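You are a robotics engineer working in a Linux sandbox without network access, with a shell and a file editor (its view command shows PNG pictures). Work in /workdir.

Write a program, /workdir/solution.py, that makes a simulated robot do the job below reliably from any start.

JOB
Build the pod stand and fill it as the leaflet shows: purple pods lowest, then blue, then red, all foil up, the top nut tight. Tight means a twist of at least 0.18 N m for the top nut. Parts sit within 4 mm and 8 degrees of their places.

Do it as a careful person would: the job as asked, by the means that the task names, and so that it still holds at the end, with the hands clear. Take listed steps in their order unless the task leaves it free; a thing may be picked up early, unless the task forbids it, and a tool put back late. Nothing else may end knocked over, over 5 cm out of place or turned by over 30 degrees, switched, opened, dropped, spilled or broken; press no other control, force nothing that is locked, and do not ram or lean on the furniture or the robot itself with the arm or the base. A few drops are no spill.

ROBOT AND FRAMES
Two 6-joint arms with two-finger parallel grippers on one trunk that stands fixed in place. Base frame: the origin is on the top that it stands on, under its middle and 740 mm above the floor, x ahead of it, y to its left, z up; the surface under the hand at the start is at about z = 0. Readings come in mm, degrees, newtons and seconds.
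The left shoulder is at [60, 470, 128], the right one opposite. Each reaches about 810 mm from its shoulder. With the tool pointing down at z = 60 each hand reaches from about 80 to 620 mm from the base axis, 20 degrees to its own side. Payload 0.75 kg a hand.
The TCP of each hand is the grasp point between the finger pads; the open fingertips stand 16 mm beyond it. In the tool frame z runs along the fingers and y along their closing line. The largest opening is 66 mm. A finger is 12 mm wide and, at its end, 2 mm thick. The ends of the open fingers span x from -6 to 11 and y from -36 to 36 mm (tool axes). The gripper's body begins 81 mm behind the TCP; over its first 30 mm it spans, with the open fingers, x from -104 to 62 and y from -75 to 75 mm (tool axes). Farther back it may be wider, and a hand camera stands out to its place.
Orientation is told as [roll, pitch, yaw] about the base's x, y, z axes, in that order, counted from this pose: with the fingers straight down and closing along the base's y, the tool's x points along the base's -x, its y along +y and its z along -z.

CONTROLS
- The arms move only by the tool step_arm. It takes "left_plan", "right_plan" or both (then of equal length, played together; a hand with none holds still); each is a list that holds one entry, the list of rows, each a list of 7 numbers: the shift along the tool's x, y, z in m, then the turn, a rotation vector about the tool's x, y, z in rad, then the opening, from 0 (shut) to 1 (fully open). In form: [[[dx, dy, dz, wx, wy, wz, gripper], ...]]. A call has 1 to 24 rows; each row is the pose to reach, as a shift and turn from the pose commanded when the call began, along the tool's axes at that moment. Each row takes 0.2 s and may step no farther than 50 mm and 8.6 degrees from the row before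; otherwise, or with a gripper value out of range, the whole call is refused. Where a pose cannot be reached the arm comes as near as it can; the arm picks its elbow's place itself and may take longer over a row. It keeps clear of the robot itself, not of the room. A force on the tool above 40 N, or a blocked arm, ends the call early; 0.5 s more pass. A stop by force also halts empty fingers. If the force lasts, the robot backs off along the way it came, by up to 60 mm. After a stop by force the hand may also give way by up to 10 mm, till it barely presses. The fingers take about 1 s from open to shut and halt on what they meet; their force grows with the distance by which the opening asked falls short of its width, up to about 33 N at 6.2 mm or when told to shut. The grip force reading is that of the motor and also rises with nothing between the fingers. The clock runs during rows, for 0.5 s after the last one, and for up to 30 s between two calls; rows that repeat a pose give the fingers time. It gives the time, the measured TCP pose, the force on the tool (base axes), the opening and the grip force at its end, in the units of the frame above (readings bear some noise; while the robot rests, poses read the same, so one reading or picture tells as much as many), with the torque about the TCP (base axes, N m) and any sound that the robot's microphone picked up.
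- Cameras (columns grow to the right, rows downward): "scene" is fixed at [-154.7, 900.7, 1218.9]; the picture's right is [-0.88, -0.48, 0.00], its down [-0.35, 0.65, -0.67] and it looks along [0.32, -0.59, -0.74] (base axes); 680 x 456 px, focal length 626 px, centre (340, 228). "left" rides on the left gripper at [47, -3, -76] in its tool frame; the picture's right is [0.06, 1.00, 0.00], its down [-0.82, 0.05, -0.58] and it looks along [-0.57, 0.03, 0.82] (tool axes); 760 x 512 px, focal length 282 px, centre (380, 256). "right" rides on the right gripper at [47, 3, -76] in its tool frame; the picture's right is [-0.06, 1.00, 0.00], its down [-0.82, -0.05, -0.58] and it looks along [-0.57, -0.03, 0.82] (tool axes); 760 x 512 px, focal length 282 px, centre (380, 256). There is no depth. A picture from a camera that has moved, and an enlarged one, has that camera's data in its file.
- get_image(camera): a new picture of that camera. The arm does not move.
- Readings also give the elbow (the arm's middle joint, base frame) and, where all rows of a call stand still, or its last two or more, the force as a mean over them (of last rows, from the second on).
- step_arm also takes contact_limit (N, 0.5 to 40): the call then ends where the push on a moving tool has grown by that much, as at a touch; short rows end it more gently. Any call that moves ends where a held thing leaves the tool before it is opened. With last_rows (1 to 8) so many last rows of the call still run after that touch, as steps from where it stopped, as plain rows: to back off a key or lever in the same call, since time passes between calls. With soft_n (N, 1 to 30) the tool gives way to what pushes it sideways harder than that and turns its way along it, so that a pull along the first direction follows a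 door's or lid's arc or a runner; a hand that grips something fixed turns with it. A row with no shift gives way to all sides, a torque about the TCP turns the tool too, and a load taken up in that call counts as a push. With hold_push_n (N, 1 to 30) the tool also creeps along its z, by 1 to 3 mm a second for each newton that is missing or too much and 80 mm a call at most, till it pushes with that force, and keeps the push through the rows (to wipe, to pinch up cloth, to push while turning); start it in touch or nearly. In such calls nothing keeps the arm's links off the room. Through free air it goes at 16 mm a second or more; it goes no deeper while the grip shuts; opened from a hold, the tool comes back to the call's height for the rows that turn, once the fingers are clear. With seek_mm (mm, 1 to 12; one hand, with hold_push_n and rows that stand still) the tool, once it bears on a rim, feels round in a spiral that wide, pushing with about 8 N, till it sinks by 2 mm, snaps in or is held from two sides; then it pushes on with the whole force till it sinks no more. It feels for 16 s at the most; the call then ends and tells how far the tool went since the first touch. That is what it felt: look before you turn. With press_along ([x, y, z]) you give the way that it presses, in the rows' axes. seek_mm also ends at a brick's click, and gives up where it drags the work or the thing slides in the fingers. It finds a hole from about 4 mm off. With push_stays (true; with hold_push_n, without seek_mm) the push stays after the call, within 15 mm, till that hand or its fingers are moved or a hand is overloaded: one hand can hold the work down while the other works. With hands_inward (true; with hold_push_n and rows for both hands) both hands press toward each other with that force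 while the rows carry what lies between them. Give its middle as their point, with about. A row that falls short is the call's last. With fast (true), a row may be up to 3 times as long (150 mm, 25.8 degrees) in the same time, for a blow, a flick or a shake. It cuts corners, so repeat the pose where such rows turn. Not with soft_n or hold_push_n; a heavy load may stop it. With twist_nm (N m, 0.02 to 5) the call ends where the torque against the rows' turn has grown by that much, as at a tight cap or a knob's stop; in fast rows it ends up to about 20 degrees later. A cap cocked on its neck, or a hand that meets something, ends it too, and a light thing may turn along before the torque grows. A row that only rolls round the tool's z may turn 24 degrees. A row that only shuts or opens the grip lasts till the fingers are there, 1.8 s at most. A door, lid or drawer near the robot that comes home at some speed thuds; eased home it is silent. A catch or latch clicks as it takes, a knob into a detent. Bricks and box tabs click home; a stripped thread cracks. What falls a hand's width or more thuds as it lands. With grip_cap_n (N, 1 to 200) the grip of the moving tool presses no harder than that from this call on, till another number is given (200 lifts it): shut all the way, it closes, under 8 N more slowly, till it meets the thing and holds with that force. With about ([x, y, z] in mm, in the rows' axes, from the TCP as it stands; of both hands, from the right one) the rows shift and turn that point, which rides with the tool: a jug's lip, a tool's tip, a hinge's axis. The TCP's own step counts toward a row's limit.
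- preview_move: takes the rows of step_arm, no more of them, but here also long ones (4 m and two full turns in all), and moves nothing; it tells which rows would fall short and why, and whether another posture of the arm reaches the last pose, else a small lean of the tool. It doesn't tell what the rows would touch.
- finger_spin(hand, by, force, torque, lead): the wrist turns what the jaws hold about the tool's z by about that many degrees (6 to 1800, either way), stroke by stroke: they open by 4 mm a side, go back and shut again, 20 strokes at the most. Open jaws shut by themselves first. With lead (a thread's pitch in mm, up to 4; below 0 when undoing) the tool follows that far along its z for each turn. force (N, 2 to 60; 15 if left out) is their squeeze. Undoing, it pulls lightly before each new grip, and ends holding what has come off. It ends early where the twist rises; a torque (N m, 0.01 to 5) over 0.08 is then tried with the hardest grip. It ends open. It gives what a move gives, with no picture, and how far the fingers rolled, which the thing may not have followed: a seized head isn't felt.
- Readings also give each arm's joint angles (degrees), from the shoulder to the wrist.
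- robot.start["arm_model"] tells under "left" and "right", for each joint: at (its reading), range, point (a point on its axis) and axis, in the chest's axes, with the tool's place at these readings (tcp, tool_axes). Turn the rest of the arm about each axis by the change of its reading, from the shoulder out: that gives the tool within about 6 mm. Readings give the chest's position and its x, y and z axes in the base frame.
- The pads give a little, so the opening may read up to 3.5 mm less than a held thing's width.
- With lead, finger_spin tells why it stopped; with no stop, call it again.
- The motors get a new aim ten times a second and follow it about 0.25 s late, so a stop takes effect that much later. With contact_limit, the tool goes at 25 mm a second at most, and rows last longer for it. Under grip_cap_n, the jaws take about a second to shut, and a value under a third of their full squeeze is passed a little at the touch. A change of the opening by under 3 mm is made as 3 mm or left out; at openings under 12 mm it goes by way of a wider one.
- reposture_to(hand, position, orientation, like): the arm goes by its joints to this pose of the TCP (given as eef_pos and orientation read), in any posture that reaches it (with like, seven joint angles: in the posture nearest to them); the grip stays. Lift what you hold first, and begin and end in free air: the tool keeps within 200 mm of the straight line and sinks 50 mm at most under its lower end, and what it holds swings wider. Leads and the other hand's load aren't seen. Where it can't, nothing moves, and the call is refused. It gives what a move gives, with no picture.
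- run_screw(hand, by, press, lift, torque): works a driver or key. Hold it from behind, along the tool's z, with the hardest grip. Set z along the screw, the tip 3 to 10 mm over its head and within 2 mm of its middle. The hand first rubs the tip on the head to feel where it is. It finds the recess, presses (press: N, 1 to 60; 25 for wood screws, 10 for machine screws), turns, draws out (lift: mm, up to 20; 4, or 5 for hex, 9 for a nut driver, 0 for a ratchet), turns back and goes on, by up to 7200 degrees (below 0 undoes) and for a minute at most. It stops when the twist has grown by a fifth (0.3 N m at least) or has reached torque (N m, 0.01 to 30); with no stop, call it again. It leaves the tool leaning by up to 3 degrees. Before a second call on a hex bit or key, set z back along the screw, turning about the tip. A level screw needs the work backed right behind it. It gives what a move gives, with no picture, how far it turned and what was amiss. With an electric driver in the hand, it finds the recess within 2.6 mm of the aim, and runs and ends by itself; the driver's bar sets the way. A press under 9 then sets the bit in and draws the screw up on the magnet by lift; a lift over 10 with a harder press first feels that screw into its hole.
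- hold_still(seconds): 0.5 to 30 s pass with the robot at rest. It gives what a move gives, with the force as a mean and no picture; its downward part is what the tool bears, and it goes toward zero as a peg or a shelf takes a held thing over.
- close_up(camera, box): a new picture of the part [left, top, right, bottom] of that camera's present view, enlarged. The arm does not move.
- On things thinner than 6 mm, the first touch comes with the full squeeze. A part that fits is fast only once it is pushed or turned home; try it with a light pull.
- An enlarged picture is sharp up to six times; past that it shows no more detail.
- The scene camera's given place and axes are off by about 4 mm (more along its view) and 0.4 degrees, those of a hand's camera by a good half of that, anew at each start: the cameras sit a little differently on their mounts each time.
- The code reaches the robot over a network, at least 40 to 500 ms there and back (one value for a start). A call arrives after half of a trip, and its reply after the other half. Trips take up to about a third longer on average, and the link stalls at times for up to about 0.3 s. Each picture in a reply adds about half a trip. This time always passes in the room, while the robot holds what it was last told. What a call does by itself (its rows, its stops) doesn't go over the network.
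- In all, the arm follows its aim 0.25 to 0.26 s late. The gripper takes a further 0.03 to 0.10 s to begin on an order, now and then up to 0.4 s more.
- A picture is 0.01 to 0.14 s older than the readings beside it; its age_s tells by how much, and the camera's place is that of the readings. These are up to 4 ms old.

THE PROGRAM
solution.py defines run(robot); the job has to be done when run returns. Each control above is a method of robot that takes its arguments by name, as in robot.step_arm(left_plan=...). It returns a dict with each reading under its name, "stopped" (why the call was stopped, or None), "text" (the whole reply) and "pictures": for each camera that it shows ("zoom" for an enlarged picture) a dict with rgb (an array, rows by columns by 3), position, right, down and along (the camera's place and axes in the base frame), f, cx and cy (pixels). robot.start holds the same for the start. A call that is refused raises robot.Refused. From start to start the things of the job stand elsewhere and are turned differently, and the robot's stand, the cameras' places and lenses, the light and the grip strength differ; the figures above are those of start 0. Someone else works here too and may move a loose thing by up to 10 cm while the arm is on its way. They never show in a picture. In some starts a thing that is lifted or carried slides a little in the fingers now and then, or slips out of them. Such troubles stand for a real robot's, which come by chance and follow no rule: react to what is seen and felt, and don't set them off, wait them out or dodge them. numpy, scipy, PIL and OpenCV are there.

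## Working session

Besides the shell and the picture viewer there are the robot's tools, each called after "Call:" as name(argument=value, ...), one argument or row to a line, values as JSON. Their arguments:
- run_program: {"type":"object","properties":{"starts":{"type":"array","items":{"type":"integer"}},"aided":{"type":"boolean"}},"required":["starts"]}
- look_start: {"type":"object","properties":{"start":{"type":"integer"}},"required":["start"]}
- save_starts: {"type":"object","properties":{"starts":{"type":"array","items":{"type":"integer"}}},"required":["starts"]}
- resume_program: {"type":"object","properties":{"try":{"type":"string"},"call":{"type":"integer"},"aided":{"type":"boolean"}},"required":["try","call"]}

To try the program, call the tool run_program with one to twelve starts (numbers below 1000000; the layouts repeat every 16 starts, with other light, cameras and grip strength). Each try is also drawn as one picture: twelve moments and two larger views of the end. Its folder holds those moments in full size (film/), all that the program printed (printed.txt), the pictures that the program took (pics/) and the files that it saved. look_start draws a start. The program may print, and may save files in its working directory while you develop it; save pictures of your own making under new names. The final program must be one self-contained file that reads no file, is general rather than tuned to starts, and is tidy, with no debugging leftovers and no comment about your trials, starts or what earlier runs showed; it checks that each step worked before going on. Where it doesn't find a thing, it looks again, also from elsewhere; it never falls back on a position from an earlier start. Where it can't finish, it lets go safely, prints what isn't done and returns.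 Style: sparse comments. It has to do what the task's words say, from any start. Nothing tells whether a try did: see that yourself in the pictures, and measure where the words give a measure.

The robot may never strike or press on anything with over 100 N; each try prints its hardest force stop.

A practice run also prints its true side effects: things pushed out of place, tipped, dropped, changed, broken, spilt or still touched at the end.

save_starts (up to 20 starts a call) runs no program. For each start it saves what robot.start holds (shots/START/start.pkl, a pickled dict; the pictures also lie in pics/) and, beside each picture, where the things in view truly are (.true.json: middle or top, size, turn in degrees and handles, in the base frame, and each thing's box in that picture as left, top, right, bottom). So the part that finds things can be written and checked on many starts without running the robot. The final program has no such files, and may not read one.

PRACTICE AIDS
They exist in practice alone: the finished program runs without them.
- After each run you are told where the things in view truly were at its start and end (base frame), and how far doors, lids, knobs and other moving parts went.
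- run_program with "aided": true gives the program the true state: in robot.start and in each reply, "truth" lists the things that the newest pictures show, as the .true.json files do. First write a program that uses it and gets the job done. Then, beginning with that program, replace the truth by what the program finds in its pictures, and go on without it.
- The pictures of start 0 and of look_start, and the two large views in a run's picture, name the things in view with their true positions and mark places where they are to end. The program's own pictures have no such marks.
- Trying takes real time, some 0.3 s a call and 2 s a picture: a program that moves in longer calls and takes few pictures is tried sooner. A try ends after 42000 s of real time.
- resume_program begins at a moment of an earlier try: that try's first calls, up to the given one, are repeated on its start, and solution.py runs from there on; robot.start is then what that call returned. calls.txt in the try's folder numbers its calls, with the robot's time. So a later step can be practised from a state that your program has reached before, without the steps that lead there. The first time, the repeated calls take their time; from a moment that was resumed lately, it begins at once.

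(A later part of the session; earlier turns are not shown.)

```bash
cd /workdir && ls -la . src dev && wc -l src/* && cat src/10_geom.py
```

```text
.:
total 116
drwxr-xr-x 10 agent agent  4096 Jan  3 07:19 .
drwxr-xr-x 22 root  root   4096 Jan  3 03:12 ..
drwxr-xr-x  2 agent agent  4096 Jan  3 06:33 __pycache__
drwxr-xr-x  3 agent agent  4096 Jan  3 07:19 bak
drwxr-xr-x  2 agent agent  4096 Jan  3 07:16 dev
drwxr-xr-x  2 agent agent  4096 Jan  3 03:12 pics
drwxr-xr-x 29 agent agent  4096 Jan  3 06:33 runs
drwxr-xr-x 18 agent agent  4096 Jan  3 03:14 shots
-rw-r--r--  1 agent agent 68763 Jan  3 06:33 solution.py
drwxr-xr-x  2 agent agent  4096 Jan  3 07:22 src
drwxr-xr-x  3 agent agent  4096 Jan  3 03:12 start0

dev:
total 196
drwxr-xr-x  2 agent agent 4096 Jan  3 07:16 .
drwxr-xr-x 10 agent agent 4096 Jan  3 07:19 ..
-rw-r--r--  1 agent agent 1363 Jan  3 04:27 a6.py
-rw-r--r--  1 agent agent  533 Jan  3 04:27 a6b.py
-rw-r--r--  1 agent agent  644 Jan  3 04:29 a7.py
-rw-r--r--  1 agent agent  995 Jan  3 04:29 a7b.py
-rw-r--r--  1 agent agent 1645 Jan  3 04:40 all.py
-rwxr-xr-x  1 agent agent  153 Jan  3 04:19 build.sh
-rw-r--r--  1 agent agent  512 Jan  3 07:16 c1.py
-rw-r--r--  1 agent agent 4687 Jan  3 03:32 cal1.py
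-rw-r--r--  1 agent agent 2198 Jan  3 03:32 cal2.py
-rw-r--r--  1 agent agent 1339 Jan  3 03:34 cal3.py
-rw-r--r--  1 agent agent 1191 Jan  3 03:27 col.py
-rw-r--r--  1 agent agent 1049 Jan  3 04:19 cov.py
-rw-r--r--  1 agent agent  651 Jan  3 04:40 d1.py
-rw-r--r--  1 agent agent  966 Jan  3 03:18 e1.py
-rw-r--r--  1 agent agent  998 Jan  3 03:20 e2.py
-rw-r--r--  1 agent agent 1273 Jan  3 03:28 e3.py
-rw-r--r--  1 agent agent 1546 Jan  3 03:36 e4.py
-rw-r--r--  1 agent agent 1420 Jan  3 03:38 e5.py
-rw-r--r--  1 agent agent 1322 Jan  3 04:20 e6.py
-rw-r--r--  1 agent agent  513 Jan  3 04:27 e7.py
-rw-r--r--  1 agent agent  903 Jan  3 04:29 e8.py
-rw-r--r--  1 agent agent 1214 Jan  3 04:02 fr.py
-rw-r--r--  1 agent agent 1652 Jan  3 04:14 fr2.py
-rw-r--r--  1 agent agent 5501 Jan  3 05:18 hook.py
-rw-r--r--  1 agent agent 1195 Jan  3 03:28 kin0.py
-rwxr-xr-x  1 agent agent  250 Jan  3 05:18 l.sh
-rw-r--r--  1 agent agent 2337 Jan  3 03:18 lib0.py
-rw-r--r--  1 agent agent 4689 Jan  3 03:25 m1.py
-rw-r--r--  1 agent agent 4593 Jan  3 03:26 m2.py
-rw-r--r--  1 agent agent 2099 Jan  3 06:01 m3.py
-rw-r--r--  1 agent agent 1275 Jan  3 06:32 m4.py
-rw-r--r--  1 agent agent  631 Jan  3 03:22 meas.py
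-rw-r--r--  1 agent agent  638 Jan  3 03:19 mont.py
-rw-r--r--  1 agent agent  966 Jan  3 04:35 p1.py
-rw-r--r--  1 agent agent 2141 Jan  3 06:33 r.py
-rw-r--r--  1 agent agent 5597 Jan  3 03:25 shape0.py
-rw-r--r--  1 agent agent  268 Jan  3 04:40 sub.py
-rw-r--r--  1 agent agent 1235 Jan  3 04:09 tv.py
-rw-r--r--  1 agent agent 1871 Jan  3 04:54 x1.py
-rw-r--r--  1 agent agent  890 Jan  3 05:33 x2.py
-rw-r--r--  1 agent agent  668 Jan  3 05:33 x2b.py
-rw-r--r--  1 agent agent  737 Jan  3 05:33 x2c.py

src:
total 112
drwxr-xr-x  2 agent agent  4096 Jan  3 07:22 .
drwxr-xr-x 10 agent agent  4096 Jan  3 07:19 ..
-rw-r--r--  1 agent agent 13225 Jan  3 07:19 10_geom.py
-rw-r--r--  1 agent agent 15468 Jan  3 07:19 20_vision.py
-rw-r--r--  1 agent agent  9911 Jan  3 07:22 30_arm.py
-rw-r--r--  1 agent agent 13335 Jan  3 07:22 40_world.py
-rw-r--r--  1 agent agent 10344 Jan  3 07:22 50_plan.py
-rw-r--r--  1 agent agent  9097 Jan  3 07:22 60_watch.py
-rw-r--r--  1 agent agent  9390 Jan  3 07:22 70_handle.py
-rw-r--r--  1 agent agent  7257 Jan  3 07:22 80_job.py
  322 src/10_geom.py
  277 src/20_vision.py
  212 src/30_arm.py
  280 src/40_world.py
  191 src/50_plan.py
  187 src/60_watch.py
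  195 src/70_handle.py
  173 src/80_job.py
 1837 total
"""Builds the pod stand and fills it, guided by the two hand cameras.

Lengths are in mm, angles in rad, poses are 4x4 matrices in the base frame.
"""
import cv2
import numpy as np
from scipy.ndimage import gaussian_filter1d
from scipy.spatial import ConvexHull
from scipy.spatial.distance import cdist
from scipy.spatial.transform import Rotation

DEG = np.pi / 180
QUARTER = np.pi / 2
UP = np.array([0.0, 0.0, 1.0])
TOOL_DOWN = np.diag([-1.0, 1.0, -1.0])


class Trouble(Exception):
    """A step did not work."""


# ---------------------------------------------------------------- geometry

def unit(v):
    return v / np.maximum(np.linalg.norm(v, axis=-1, keepdims=True), 1e-12)


def ry(a):
    c, s = np.cos(a), np.sin(a)
    return np.array([[c, 0, s], [0, 1, 0], [-s, 0, c]])


def rz(a):
    c, s = np.cos(a), np.sin(a)
    return np.array([[c, -s, 0], [s, c, 0], [0, 0, 1]])


def turn(vector):
    return cv2.Rodrigues(np.array(vector, float))[0]


def turn_of(R):
    return Rotation.from_matrix(R).as_rotvec()


def pose(p=(0, 0, 0), R=None):
    T = np.eye(4)
    T[:3, 3] = p
    if R is not None:
        T[:3, :3] = R
    return T


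def inverse(T):
    return pose(-T[:3, :3].T @ T[:3, 3], T[:3, :3].T)


def carry(T, points):
    return np.asarray(points, float) @ T[:3, :3].T + T[:3, 3]


def nudged(T, shift=(0, 0, 0), spin=(0, 0, 0)):
    return pose(T[:3, 3] + shift, turn(spin) @ T[:3, :3])


def raised(T, dz):
    return pose(T[:3, 3] + dz * UP, T[:3, :3])


def difference(T, reference):
    return np.r_[T[:3, 3] - reference[:3, 3], turn_of(T[:3, :3] @ reference[:3, :3].T)]


def apart(A, B):
    return float(np.hypot(*(A[:2, 3] - B[:2, 3])))


def wrap(a, period=2 * np.pi):
    return (a + period / 2) % period - period / 2


def yaw_of(T):
    return np.arctan2(T[1, 0] - T[0, 1], T[0, 0] + T[1, 1])


def lean_of(T):
    return np.arccos(np.clip(T[2, 2], -1, 1))


def lie_of(T):
    """The direction in which a thing's axis leans."""
    return np.arctan2(T[1, 2], T[0, 2])


def turned(T, yaw):
    return nudged(T, spin=yaw * UP)


def standing(x, y, z=0.0, yaw=0.0):
    return pose((x, y, z), rz(yaw))


def hand_pose(p, heading, tilt):
    """Fingers close level and point down, leaning by tilt towards the heading."""
    return pose(p, rz(heading) @ ry(-tilt) @ TOOL_DOWN)


def spread(shift, spin, axes=None):
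    """Covariance of a pose from its standard deviations along and about three axes."""
    B = np.kron(np.eye(2), np.eye(3) if axes is None else axes)
    return B @ np.diag(np.r_[np.ones(3) * shift, np.ones(3) * spin] ** 2) @ B.T


# ---------------------------------------------------------------- shapes

class Shape:
    """The edges that a thing shows and the convex solids that hide what is behind it."""

    def __init__(self):
        self.solids, self.corners, self.cones, self.edges = [], [], [], []
        self.table = None
        self.middle, self.radius = np.zeros(3), 0.0

    def hull(self, points):
        points = np.array(points, float)
        planes = np.unique(ConvexHull(points).equations.round(4), axis=0)
        middle = points.mean(0)
        radius = np.linalg.norm(points - middle, axis=1).max()
        self.solids.append((planes[:, :3], -planes[:, 3] - 0.06, middle, radius))
        self.corners.append(points)
        corners = np.vstack(self.corners)
        self.middle = (corners.min(0) + corners.max(0)) / 2
        self.radius = np.linalg.norm(corners - self.middle, axis=1).max()
        return self

    def _edge(self, points, tangents, face_a, face_b, length, crease, colour):
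        n = len(points)
        vectors = [np.broadcast_to(v, (n, 3)) for v in (points, tangents, face_a, face_b)]
        self.edges.append(np.column_stack(vectors + [np.full(n, v) for v in (length, crease, colour)]))

    def _line(self, a, b, face_a, face_b, crease, colour):
        length = np.linalg.norm(b - a)
        n = max(2, int(length / 1.5))
        points = a + (np.arange(1, n + 1) / (n + 1))[:, None] * (b - a)
        self._edge(points, unit(b - a), face_a, face_b, length / n, crease, colour)

    def lathe(self, profile, colour, at=(0, 0), creases=(), skip=()):
        """A round body; the profile (radius, z) runs from the foot up the outside and inwards."""
        profile = np.array(profile, float)
        origin = np.array([at[0], at[1], 0.0])
        along = unit(np.diff(profile, axis=0))
        normals = np.c_[along[:, 1], -along[:, 0]]
        for i in range(1, len(profile) - 1):
            r, z = profile[i]
            if i not in skip and (along[i - 1] @ normals[i] > 0 or i in creases):
                n = int(24 + 2 * r)
                out = ring(1, 0, n)
                a, b = (k[0] * out + k[1] * UP for k in normals[i - 1:i + 1])
                self._edge(origin + ring(r, z, n), np.cross(UP, out), a, b, 2 * np.pi * r / n, i in creases, colour)
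        for (r0, z0), (r1, z1) in zip(profile, profile[1:]):
            if z1 > z0:
                self.hull(origin + np.vstack([ring(r0, z0, 24), ring(r1, z1, 24)]))
            if z1 > z0 + 3.5:
                self.cones.append((origin, r0, z0, r1, z1, colour))
        return self

    def block(self, levels, colour, at=(0, 0), yaw=0.0, creases=()):
        """A four-sided body; levels are (half length, half width, z) from the foot up."""
        T = standing(at[0], at[1], 0, yaw)
        rims = [carry(T, [(a, -b, z), (a, b, z), (-a, b, z), (-a, -b, z)]) for a, b, z in levels]
        sides = [unit(np.cross(np.roll(A, -1, 0) - A, B - A)) for A, B in zip(rims, rims[1:])]
        faces = [np.tile(-UP, (4, 1))] + sides + [np.tile(UP, (4, 1))]
        for k in range(4):
            self._line(rims[0][k], rims[1][k], sides[0][k], sides[0][k - 1], False, colour)
            for i, rim in enumerate(rims):
                self._line(rim[k - 1], rim[k], faces[i][k - 1], faces[i + 1][k - 1], i in creases, colour)
        return self.hull(np.vstack(rims))

    def square_hole(self, half, z, face):
        for k in range(4):
            a, b = carry(standing(0, 0, z, k * QUARTER), [(half, -half, 0), (half, half, 0)])
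            self._line(a, b, face, face, True, PLAIN)
        return self

    def outline(self, eye):
        """Rows of (point, tangent, outward direction, length, colour) that can be seen from eye."""
        if self.table is None:
            self.table = np.vstack(self.edges)
        t = self.table
        front_a, front_b = (((eye - t[:, :3]) * t[:, k:k + 3]).sum(1) > 0 for k in (6, 9))
        rim = front_a != front_b
        rows = np.column_stack([t[:, :6], t[:, 6:9] + t[:, 9:12], t[:, 12], np.where(rim, t[:, 14], PLAIN)])
        rows = [rows[rim | (front_a & (t[:, 13] > 0))]]
        for origin, r0, z0, r1, z1, colour in self.cones:
            v = eye - origin
            k = (r0 + (r1 - r0) * (v[2] - z0) / (z1 - z0)) / max(np.hypot(v[0], v[1]), 1e-6)
            n = int((z1 - z0) / 1.5)
            for side in (-1, 1) if abs(k) < 1 else ():
                out = rz(np.arctan2(v[1], v[0]) + side * np.arccos(k))[:, 0]
                a, b = origin + r0 * out + z0 * UP, origin + r1 * out + z1 * UP
                points = a + (np.arange(1, n + 1) / (n + 1))[:, None] * (b - a)
                rows.append(np.column_stack([points, np.tile(np.r_[unit(b - a), out, 1.5, colour], (n, 1))]))
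        rows = np.vstack(rows)
        rays = unit(rows[:, :3] - eye)
        aside = unit(np.cross(rays, rows[:, 3:6]))
        beyond = rows[:, :3] + aside * np.sign((aside * rows[:, 6:9]).sum(1))[:, None] * 2 + 100 * rays
        hidden, backed = self.hides(eye, np.vstack([rows[:, :3], beyond])).reshape(2, -1)
        rows[backed, 10] = PLAIN
        return rows[~hidden]

    def hides(self, eye, points):
        hidden = np.zeros(len(points), bool)
        rays = points - eye
        directions = unit(rays)
        for normals, offsets, middle, radius in self.solids:
            w = middle - eye
            near = np.flatnonzero((w @ w - (directions @ w) ** 2 < radius ** 2) & ~hidden)
            if len(near):
                rate = rays[near] @ normals.T
                t = (offsets - normals @ eye) / np.where(np.abs(rate) < 1e-9, 1e-9, rate)
                hidden[near] = np.where(rate < 0, t, 0).max(1) < np.where(rate >= 0, t, 1).min(1)
        return hidden


class Assembly:
    """Several things that are fitted to a picture as one."""

    def __init__(self, members):
        self.shape, self.members = self, members
        middles = np.array([carry(T, shape.middle) for shape, T in members])
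        self.middle = middles.mean(0)
        self.radius = (np.linalg.norm(middles - self.middle, axis=1) + [shape.radius for shape, _ in members]).max()

    def outline(self, eye):
        parts = []
        for shape, T in self.members:
            rows = shape.outline(carry(inverse(T), eye))
            turned = [rows[:, k:k + 3] @ T[:3, :3].T for k in (3, 6)]
            parts.append(np.column_stack([carry(T, rows[:, :3]), *turned, rows[:, 9:]]))
        rows = np.vstack(parts)
        for shape, T in self.members:
            rows = rows[~shape.hides(carry(inverse(T), eye), carry(inverse(T), rows[:, :3]))]
        return rows


def ring(radius, z, n):
    a = (np.arange(n) + 0.5) * 2 * np.pi / n
    return np.c_[radius * np.cos(a), radius * np.sin(a), np.full(n, float(z))]


PLAIN, PURPLE, BLUE, RED, GREEN, WOOD, BRASS, DARK = range(8)
CUPS = [48 * rz(k * QUARTER)[:, 0] for k in range(4)]


def with_peg(shape, z):
    return shape.block([(7, 7, z), (7, 7, z + 28.5), (5.5, 5.5, z + 30)], PLAIN, creases=(1, 2))


def pod_shape(colour):
    return Shape().lathe([(0, 0), (14.1, 0), (17.4, 25.8), (19, 25.8), (19, 27), (0, 27)], colour)


def tier_shape():
    shape = Shape().lathe([(0, 0), (16, 0), (16, 14), (0, 14)], GREEN).square_hole(7.3, 14, UP)
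    cup = [(0, 0), (19, 0), (20, 1), (20, 12.8), (19.3, 13.5), (17.2, 13.5), (16.3, 12.5), (16.3, 4)]
    for k, at in enumerate(CUPS):
        shape.lathe(cup, GREEN, at, creases=(6,))
        shape.block([(8, 7, 0), (8, 7, 9)], GREEN, at * 22 / 48, k * QUARTER)
    return shape


def post_body():
    return Shape().lathe([(0, 0), (14, 0), (14, 44), (0, 44)], WOOD).square_hole(7.3, 0, -UP)


def top_post_shape():
    shape = post_body().lathe([(0, 44), (4.8, 44), (4.8, 59), (0, 59)], BRASS)
    return shape.lathe([(0, 59), (3.8, 59), (3.8, 72.3), (3.1, 73), (0, 73)], PLAIN)


class Kind:
    def __init__(self, name, colour, count, shape, drums, sections, square=False):
        self.name, self.colour, self.count, self.shape, self.square = name, colour, count, shape, square
        self.drums = np.array(drums, float)  # upright cylinders (x, y, radius, top) that enclose it
        self.sections = [(z, [(0, 0, r)] if r else self.drums[:, :3]) for z, r in sections]
        self.height = self.drums[:, 3].max()
        self.radius = (np.hypot(self.drums[:, 0], self.drums[:, 1]) + self.drums[:, 2]).max()
        self.core = self.drums[0, 3] / 2 * UP
        self.fair = 0.45 if len(drums) > 2 else 0.6  # the least share of its outline that a true fit bears out

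    def resting(self, R, point):
        """The pose with this turn in which the thing's core is above a point and its lowest part level with it."""
        lowest = (np.vstack(self.shape.corners) @ R[2]).min()
        return pose(np.r_[(point - R @ self.core)[:2], point[2] - lowest], R)


PODS = [Kind(name + " pod", colour, 4, pod_shape(colour), [(0, 0, 19, 27)], [(2, 14), (27, 19)])
        for name, colour in (("purple", PURPLE), ("blue", BLUE), ("red", RED))]
BASE = Kind("base", DARK, 1, with_peg(Shape().lathe([(0, 0), (68, 0), (68, 13), (65, 16), (0, 16)], DARK), 16),
            [(0, 0, 68, 16), (0, 0, 10, 46)], [(10, 68)], True)
TIER = Kind("tier", GREEN, 3, tier_shape(), [(0, 0, 16, 14)] + [(c[0], c[1], 20, 14) for c in CUPS], [(8, None)], True)
POST = Kind("post", WOOD, 2, with_peg(post_body(), 44), [(0, 0, 14, 44), (0, 0, 10, 74)], [(2, 14), (34, 14)], True)
TOP_POST = Kind("top post", WOOD, 1, top_post_shape(), [(0, 0, 14, 44), (0, 0, 5, 73)], [(2, 14), (34, 14)])
LID = Kind("lid", GREEN, 1, Shape().lathe([(0, 0), (68, 0), (68, 3), (16, 3), (16, 15), (5.5, 15), (5.5, 0)],
                                          GREEN, creases=(5,)), [(0, 0, 68, 3), (0, 0, 16, 15)], [(2, 68)])
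NUT = Kind("nut", BRASS, 1, Shape().lathe([(0, 0), (8.9, 0), (8.9, 12.3), (13.9, 12.3), (13.9, 22.6), (8.7, 26), (0, 26)],
                                          BRASS), [(0, 0, 14, 26)], [(2, 9), (18, 14)])
SOCKET = Kind("socket", WOOD, 0, Shape().lathe([(0, 0), (14, 0), (14, 3)], WOOD).square_hole(7.3, 0, -UP),
              [(0, 0, 14, 3)], [], True)
KINDS = [BASE, TIER, LID, POST, TOP_POST, NUT] + PODS


def finger_shape(width):
    """Both fingers and their carriages in the tool frame, a little oversize."""
    blade = [(x * a, y, z) for x in (-1, 1) for a, y, z in
             ((8, 0, 17.5), (8, 4, 17.5), (16, 25, -25), (19, 0, -58), (19, 37, -58))]
    carriage = [(x, y, z) for x in (-30, 30) for y in (0, 50) for z in (-50, -81)]
    shape = Shape()
    for side in (-1, 1):
        for points in (blade, carriage):
            shape.hull((np.array(points) + (0, width / 2 + 0.5, 0)) * (1, side, 1))
    return shape
```

```bash
cd /workdir && cat src/20_vision.py
```

```text
# ---------------------------------------------------------------- vision

# hue, its tolerance, least saturation and least chroma, once the table has been made white
PAINTS = {PURPLE: (272, 24, 0.10, 0.07), BLUE: (216, 22, 0.12, 0.10), RED: (0, 14, 0.16, 0.13),
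          GREEN: (148, 35, 0.11, 0.03), WOOD: (29, 11, 0.24, 0.07), BRASS: (44, 9, 0.40, 0.12)}
EDGE_MIX = np.array([[0.33, 0.34, 0.33], [1.0, -1.0, 0.0], [-0.45, -0.45, 0.9]], np.float32).T
TABLE = (30, 660, -570, 600)


def table_colour(rgb):
    pixels = rgb[::4, ::4].reshape(-1, 3).astype(np.float32)
    light = pixels.sum(1)
    pale = pixels.min(1) > 0.55 * pixels.max(1)
    chosen = pale & (light >= np.percentile(light, 60))
    return np.median(pixels[chosen] if chosen.any() else pixels, 0)


class Fit:
    """Where a thing was seen: good is the share of its visible outline that the picture bears out."""

    def __init__(self, kind, T, eye, cov=None, good=0.0, seen=0.0, size=0.0):
        self.kind, self.T, self.eye, self.cov = kind, T, eye, cov
        self.good, self.seen, self.size = good, seen, size


class View:
    """One picture with the pose of its camera and the fingers that stand before it."""

    def __init__(self, picture, white):
        self.f, self.centre = picture["f"], np.array([picture["cx"], picture["cy"]])
        axes = np.array([picture[k] for k in ("right", "down", "along")]).T
        self.T = self.told = pose(picture["position"], Rotation.from_matrix(axes).as_matrix())
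        self.rgb = picture["rgb"]
        self.white = white
        self.size = np.array(self.rgb.shape[1::-1])
        self.arm = self.q = None
        self.fingers, self.fits = [], []
        self.cache = {}

    def layer(self, key):
        if key not in self.cache:
            self.cache[key] = self._make(key)
        return self.cache[key]

    def _make(self, key):
        if key == "edges":
            return (self.rgb / self.white).astype(np.float32) @ EDGE_MIX
        if key == "hsv":
            smooth = cv2.GaussianBlur((self.rgb / self.white).astype(np.float32), (0, 0), 1.0)
            return cv2.cvtColor(smooth, cv2.COLOR_RGB2HSV)
        h, s, v = np.moveaxis(self.layer("hsv"), 2, 0)
        if key == DARK:
            return ((v < 0.56) & (s * v < 0.09)).astype(np.float32)
        hue, tolerance, saturation, chroma = PAINTS[key]
        return ((np.abs(wrap(h - hue, 360)) < tolerance) & (s > saturation) & (s * v > chroma)).astype(np.float32)

    def project(self, points):
        q = carry(inverse(self.T), points)
        return self.f * q[..., :2] / np.maximum(q[..., 2:], 1.0) + self.centre, q[..., 2]

    def on_level(self, uv, z):
        ray = self.T[:3, :3] @ np.r_[(uv - self.centre) / self.f, 1]
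        return self.T[:3, 3] + ray * (z - self.T[2, 3]) / min(ray[2], -1e-3)

    def shows(self, points, others=()):
        uv, depth = self.project(points)
        shown = (depth > 15) & (uv > 4).all(1) & (uv < self.size - 4).all(1)
        for shape, T in self.fingers + list(others):
            back = inverse(T)
            shown[shown] = ~shape.hides(carry(back, self.T[:3, 3]), carry(back, points[shown]))
        return shown

    def edges_near(self, uv, normal, colours, reach, coarse):
        """Along each normal: offset and strength of the best edge, and how well its colour agrees."""
        step, blur = max(0.5, reach / 16), max(1.0, reach / 7)
        n = int((reach + 3 * blur + 2) / step)
        offsets = np.arange(-n, n + 1) * step
        line = uv[:, None] + offsets[:, None] * normal[:, None]
        beside = 1.2 * blur * normal[:, None, ::-1] * (1, -1)
        profile = sum(sample(self.layer("edges"), line + k * beside) for k in (-1, 0, 1)) / 3
        slope = np.linalg.norm(gaussian_filter1d(profile, blur / step, axis=1, order=1), axis=2) * blur / step
        light = gaussian_filter1d(profile[..., 0], 2 * blur / step, axis=1)
        strength = slope / (0.25 + light)
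        agreement = np.full(slope.shape, 0.5, np.float32)
        gap = int(round(2.2 * blur / step))
        for colour in set(colours) - {PLAIN}:
            rows = colours == colour
            paint = gaussian_filter1d(sample(self.layer(colour), line[rows]), blur / step, axis=1)
            inside, outside = np.roll(paint, gap, 1), np.roll(paint, -gap, 1)
            agreement[rows] = inside * (1 - 0.6 * outside)
            if coarse and colour != DARK:
                strength[rows] += 0.5 * np.maximum(-np.gradient(paint, axis=1), 0) * blur / step
        slope = strength if coarse else slope
        peak = (slope >= np.roll(slope, 1, 1)) & (slope > np.roll(slope, -1, 1)) & (np.abs(offsets) <= reach)
        score = peak * np.sqrt(strength) * (0.12 + agreement) ** (1 + coarse) * np.exp(-0.8 * (offsets / reach) ** 2)
        k, i = np.arange(len(uv)), score.argmax(1).clip(1, 2 * n - 1)
        a, b, c = slope[k, i - 1], slope[k, i], slope[k, i + 1]
        offset = offsets[i] + step * np.clip(0.5 * (a - c) / np.minimum(a - 2 * b + c, -1e-9), -1, 1)
        return offset, np.where(peak[k, i], strength[k, i], 0), agreement[k, i]

    def in_front(self, kind, T, others):
        eye = self.T[:3, 3]
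        ray = carry(T, kind.shape.middle) - eye
        width = np.arcsin(min(1, 1.3 * kind.shape.radius / np.linalg.norm(ray)))
        for shape, S in others:
            other = carry(S, shape.middle) - eye
            if np.arccos(np.clip(unit(ray) @ unit(other), -1, 1)) < width + np.arcsin(
                    min(1, shape.radius / np.linalg.norm(other))):
                yield shape, S

    def fit(self, kind, guess, prior, within, others=(), start=None):
        """Lays the outline of a thing onto the picture's edges, searching within so many mm of the guess."""
        others = list(self.in_front(kind, guess, others))
        eye, stiffness, T = self.T[:3, 3], np.linalg.inv(prior), guess if start is None else start
        scale = self.f / np.linalg.norm(carry(T, kind.shape.middle) - eye)
        finest = max(1.6, 0.6 * scale)
        reach = max(within * scale, finest)
        for _ in range(20):
            coarse = reach > 1.6 * finest
            rows = kind.shape.outline(carry(inverse(T), eye))
            points = carry(T, rows[:, :3])
            shown = self.shows(points, others)
            if shown.sum() < 10:
                return Fit(kind, T, self.T)
            seen = rows[shown, 9].sum() / rows[:, 9].sum()
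            rows, points = rows[shown], points[shown]
            uv, depth = self.project(points)
            tangent, outward = (self.project(points + 0.01 * rows[:, k:k + 3] @ T[:3, :3].T)[0] - uv for k in (3, 6))
            normal = unit(tangent)[:, ::-1] * (1, -1)
            normal[(normal * outward).sum(1) < 0] *= -1
            pixels = np.linalg.norm(tangent, axis=1) * 100 * rows[:, 9]
            offset, strength, agreement = self.edges_near(uv, normal, rows[:, 10].astype(int), reach, coarse)
            weight = np.minimum(pixels / 3, 1.5) * np.minimum(strength / 0.08, 1) ** 2
            weight *= (0.05 + agreement ** 2 if coarse else np.minimum(0.2 + 2 * agreement, 1)) / max(0.5, reach / 3) ** 2
            weight *= np.where(points[:, 2] < 2.5, 0.4, 1)
            push = np.c_[normal, -(normal * (uv - self.centre)).sum(1) / self.f] @ self.T[:3, :3].T
            push *= (self.f / depth)[:, None]
            J = np.c_[push, np.cross(points - T[:3, 3], push)]
            pull, change = stiffness @ difference(T, guess), np.zeros(6)
            for width in (1.0, 0.8, 0.6) if coarse else (1.0, 0.6, 0.4):
                w = weight / (1 + ((offset - J @ change) / (width * reach)) ** 2) ** 2
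                H = J.T @ (J * w[:, None]) + stiffness
                change = np.linalg.solve(H, J.T @ (w * offset) - pull)
            T = nudged(T, change[:3], change[3:])
            if np.percentile(np.abs(J @ change), 90) < (0.2 if reach > finest else 0.1) * reach:
                if reach == finest:
                    break
                reach = max(0.62 * reach, finest)
        borne_out = (np.abs(offset - J @ change) < 0.6 * finest) & (strength > 0.015) & (agreement > 0.2)
        return Fit(kind, T, self.T, np.linalg.inv(H), pixels[borne_out].sum() / pixels.sum(), seen, pixels.sum())

    def fit_well(self, kind, guess, prior, within, others=(), tries=7):
        """The best of several fits that begin at different likely poses."""
        changes = np.random.default_rng(0).normal(size=(tries, 6)) @ np.linalg.cholesky(prior).T
        fits = [self.fit(kind, guess, prior, within, others, nudged(guess, d[:3], d[3:]))
                for d in changes * np.r_[0, [0.7] * (tries - 1)][:, None]]
        return max(fits, key=lambda fit: fit.good - 0.004 * squared(difference(fit.T, guess), prior))

    def fit_any_yaw(self, kind, guess, prior, within, others=()):
        fits = [self.fit(kind, turned(guess, yaw), prior, within, others)
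                for yaw in np.arange(0, 90, 18) * DEG]
        return max(fits, key=lambda fit: fit.good)

    def shows_bare(self, kind, T, others):
        """Whether the picture shows nothing of a thing where it ought to."""
        middles = kind.drums * (1, 1, 0, 0.3)
        points = carry(T, np.vstack([ring(0.7 * r, z, 8) + (x, y, 0) for (x, y, _, z), r in zip(middles, kind.drums[:, 2])]))
        shown = self.shows(points, others)
        uv, depth = self.project(points[shown])
        if shown.mean() < 0.7 or depth.max() > 480:
            return False
        return sample(self.layer(kind.colour), uv[None]).mean() < 0.12 and np.median(sample(self.layer("hsv"), uv[None])[..., 2]) > 0.4

    def uncovered(self, others):
        """Mask of the pixels that neither the fingers nor the given things cover."""
        mask = np.ones(self.rgb.shape[:2], np.float32)
        for shape, T in self.fingers + list(others):
            for corners in shape.corners:
                uv, depth = self.project(carry(T, corners))
                if (depth > 3).sum() > 2:
                    cv2.fillConvexPoly(mask, cv2.convexHull(uv[depth > 3].clip(-2e4, 2e4).astype(np.int32)), 0)
        return mask

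    def footprints(self, kind, mask):
        """Poses on the table at which the cross-sections of a standing thing show its colour."""
        step = 3
        x, y = np.meshgrid(np.arange(TABLE[0] - 60, TABLE[1] + 60, step), np.arange(TABLE[2] - 30, TABLE[3] + 60, step),
                           indexing="ij")
        u, v = np.mgrid[-84:85:step, -84:85:step] if kind.radius > 30 else np.mgrid[-33:34:step, -33:34:step]
        yaws = np.arange(0, 90, 7.5) * DEG if kind is TIER else [0.0]
        scores = np.zeros((len(yaws),) + x.shape)
        for z, discs in kind.sections:
            uv, depth = self.project(np.dstack([x, y, np.full(x.shape, z)]))
            shown = sample(mask, uv, cv2.BORDER_CONSTANT) * (depth > 30) * (depth < 480)
            paint = sample(self.layer(kind.colour), uv) * shown
            for score, yaw in zip(scores, yaws):
                distance = np.min([np.hypot(u - c[0], v - c[1]) - r
                                   for *at, r in discs for c in [rz(yaw)[:2, :2] @ at]], 0)
                for weight, zone in ((1, distance < 0), (-1 if kind.radius > 30 else -0.3, np.abs(distance - 9) < 5)):
                    kernel = (zone / zone.sum()).astype(np.float32)
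                    painted, visible = (cv2.filter2D(a.astype(np.float32), -1, kernel) for a in (paint, shown))
                    score += weight * painted / np.maximum(visible, 0.6) / len(kind.sections)
        best, which = scores.max(0) * on_table(x, y), scores.argmax(0)
        for _ in range(kind.count + 3):
            i = np.unravel_index(best.argmax(), best.shape)
            if best[i] < 0.42:
                break
            yield standing(x[i], y[i], 0, yaws[which[i]])
            best[np.hypot(x - x[i], y - y[i]) < max(1.2 * kind.radius, 26)] = 0

    def find(self, slack, others=()):
        """All the things that stand on the table; slack is the doubt about its height in mm."""
        prior = spread((15, 15, slack), (0.3 * DEG * slack, 0.3 * DEG * slack, 10 * DEG))
        mask, fits = self.uncovered(others), []
        for kind in KINDS:
            for guess in self.footprints(kind, mask):
                fit = self.fit(kind, guess, prior, 7, others)
                if kind in (BASE, POST) and fit.good > 0.4:
                    fit = self.fit_any_yaw(kind, fit.T, prior, 2.5, others)
                if fit.good > 0.68 and fit.seen > 0.55 and fit.size > 45:
                    fits.append(fit)
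        kept = []
        for fit in sorted(fits, key=lambda fit: -fit.good):
            if all(apart(fit.T, other.T) > 24 for other in kept):
                kept.append(fit)
        return kept

    def patches(self, colour, others):
        """Middles and areas of the patches of a colour that the given things do not account for."""
        paint = self.layer(colour) * cv2.erode(self.uncovered(others), np.ones((5, 5)))
        for step, size in ((cv2.MORPH_OPEN, 3), (cv2.MORPH_CLOSE, 7)):
            paint = cv2.morphologyEx(paint, step, np.ones((size, size)))
        _, _, stats, middles = cv2.connectedComponentsWithStats(paint.astype(np.uint8))
        return sorted(zip(middles[1:], stats[1:, cv2.CC_STAT_AREA]), key=lambda patch: -patch[1])[:8]

    def find_fallen(self, kind, known, stand):
        """The best fit of a thing in any posture, on the table or on the stand, or None."""
        flat = kind.radius > 30
        area = (kind.drums[:, 2] ** 2).sum() * np.pi if flat else 2 * kind.drums[0, 2] * kind.drums[0, 3]
        levels = [0.0] + sorted({round(thing.T[2, 3] + thing.kind.drums[0, 3]) for thing in stand})
        fits = []
        for middle, pixels in self.patches(kind.colour, outlines(t for t in known if t.kind.colour == kind.colour)):
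            for z in levels:
                point = self.on_level(middle, z + (7 if flat else 15))
                depth = self.project(point)[1]
                if not (40 < depth < 430 and 0.25 < pixels * (depth / self.f) ** 2 / area < 3.5):
                    continue
                if not (np.hypot(*(point - stand[0].T[:3, 3])[:2]) < 80 if z else on_table(*point[:2])):
                    continue
                leans = ((0, 20) if z else (0, 180)) if flat else (0, 35, 85, 180) if z else (0, 85, 180)
                prior = spread((10, 10, 8 if z else 2), np.array([12, 12, 20] if z else [7, 7, 20]) * DEG)
                for lean in leans:
                    for lie in range(0, 360, 30) if lean % 180 else range(0, 90, 18) if kind.square else [0]:
                        guess = kind.resting(rz(lie * DEG) @ ry(lean * DEG), np.r_[point[:2], z])
                        fits.append(self.fit(kind, guess, prior, 8, outlines(known)))
        fits = [fit for fit in fits if fit.good > kind.fair + 0.08 and fit.seen > 0.4 and fit.size > 90]
        return max(fits, key=lambda fit: fit.good + 0.1 * fit.seen, default=None)


def outlines(things):
    return [(thing.kind.shape, thing.T) for thing in things]


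def squared(d, cov):
    return d @ np.linalg.solve(cov, d)


def sample(image, uv, border=cv2.BORDER_REPLICATE):
    x, y = (np.ascontiguousarray(uv[..., k] - 0.5, np.float32) for k in (0, 1))
    return cv2.remap(image, x, y, cv2.INTER_LINEAR, borderMode=border)


def on_table(x, y):
    x0, x1, y0, y1 = TABLE
    return (x0 < x) & (x < x1) & (y0 < y) & (y < y1) & ((x < 580) | (y > -90)) & (np.hypot(x - 60, abs(y) - 470) > 100)
```

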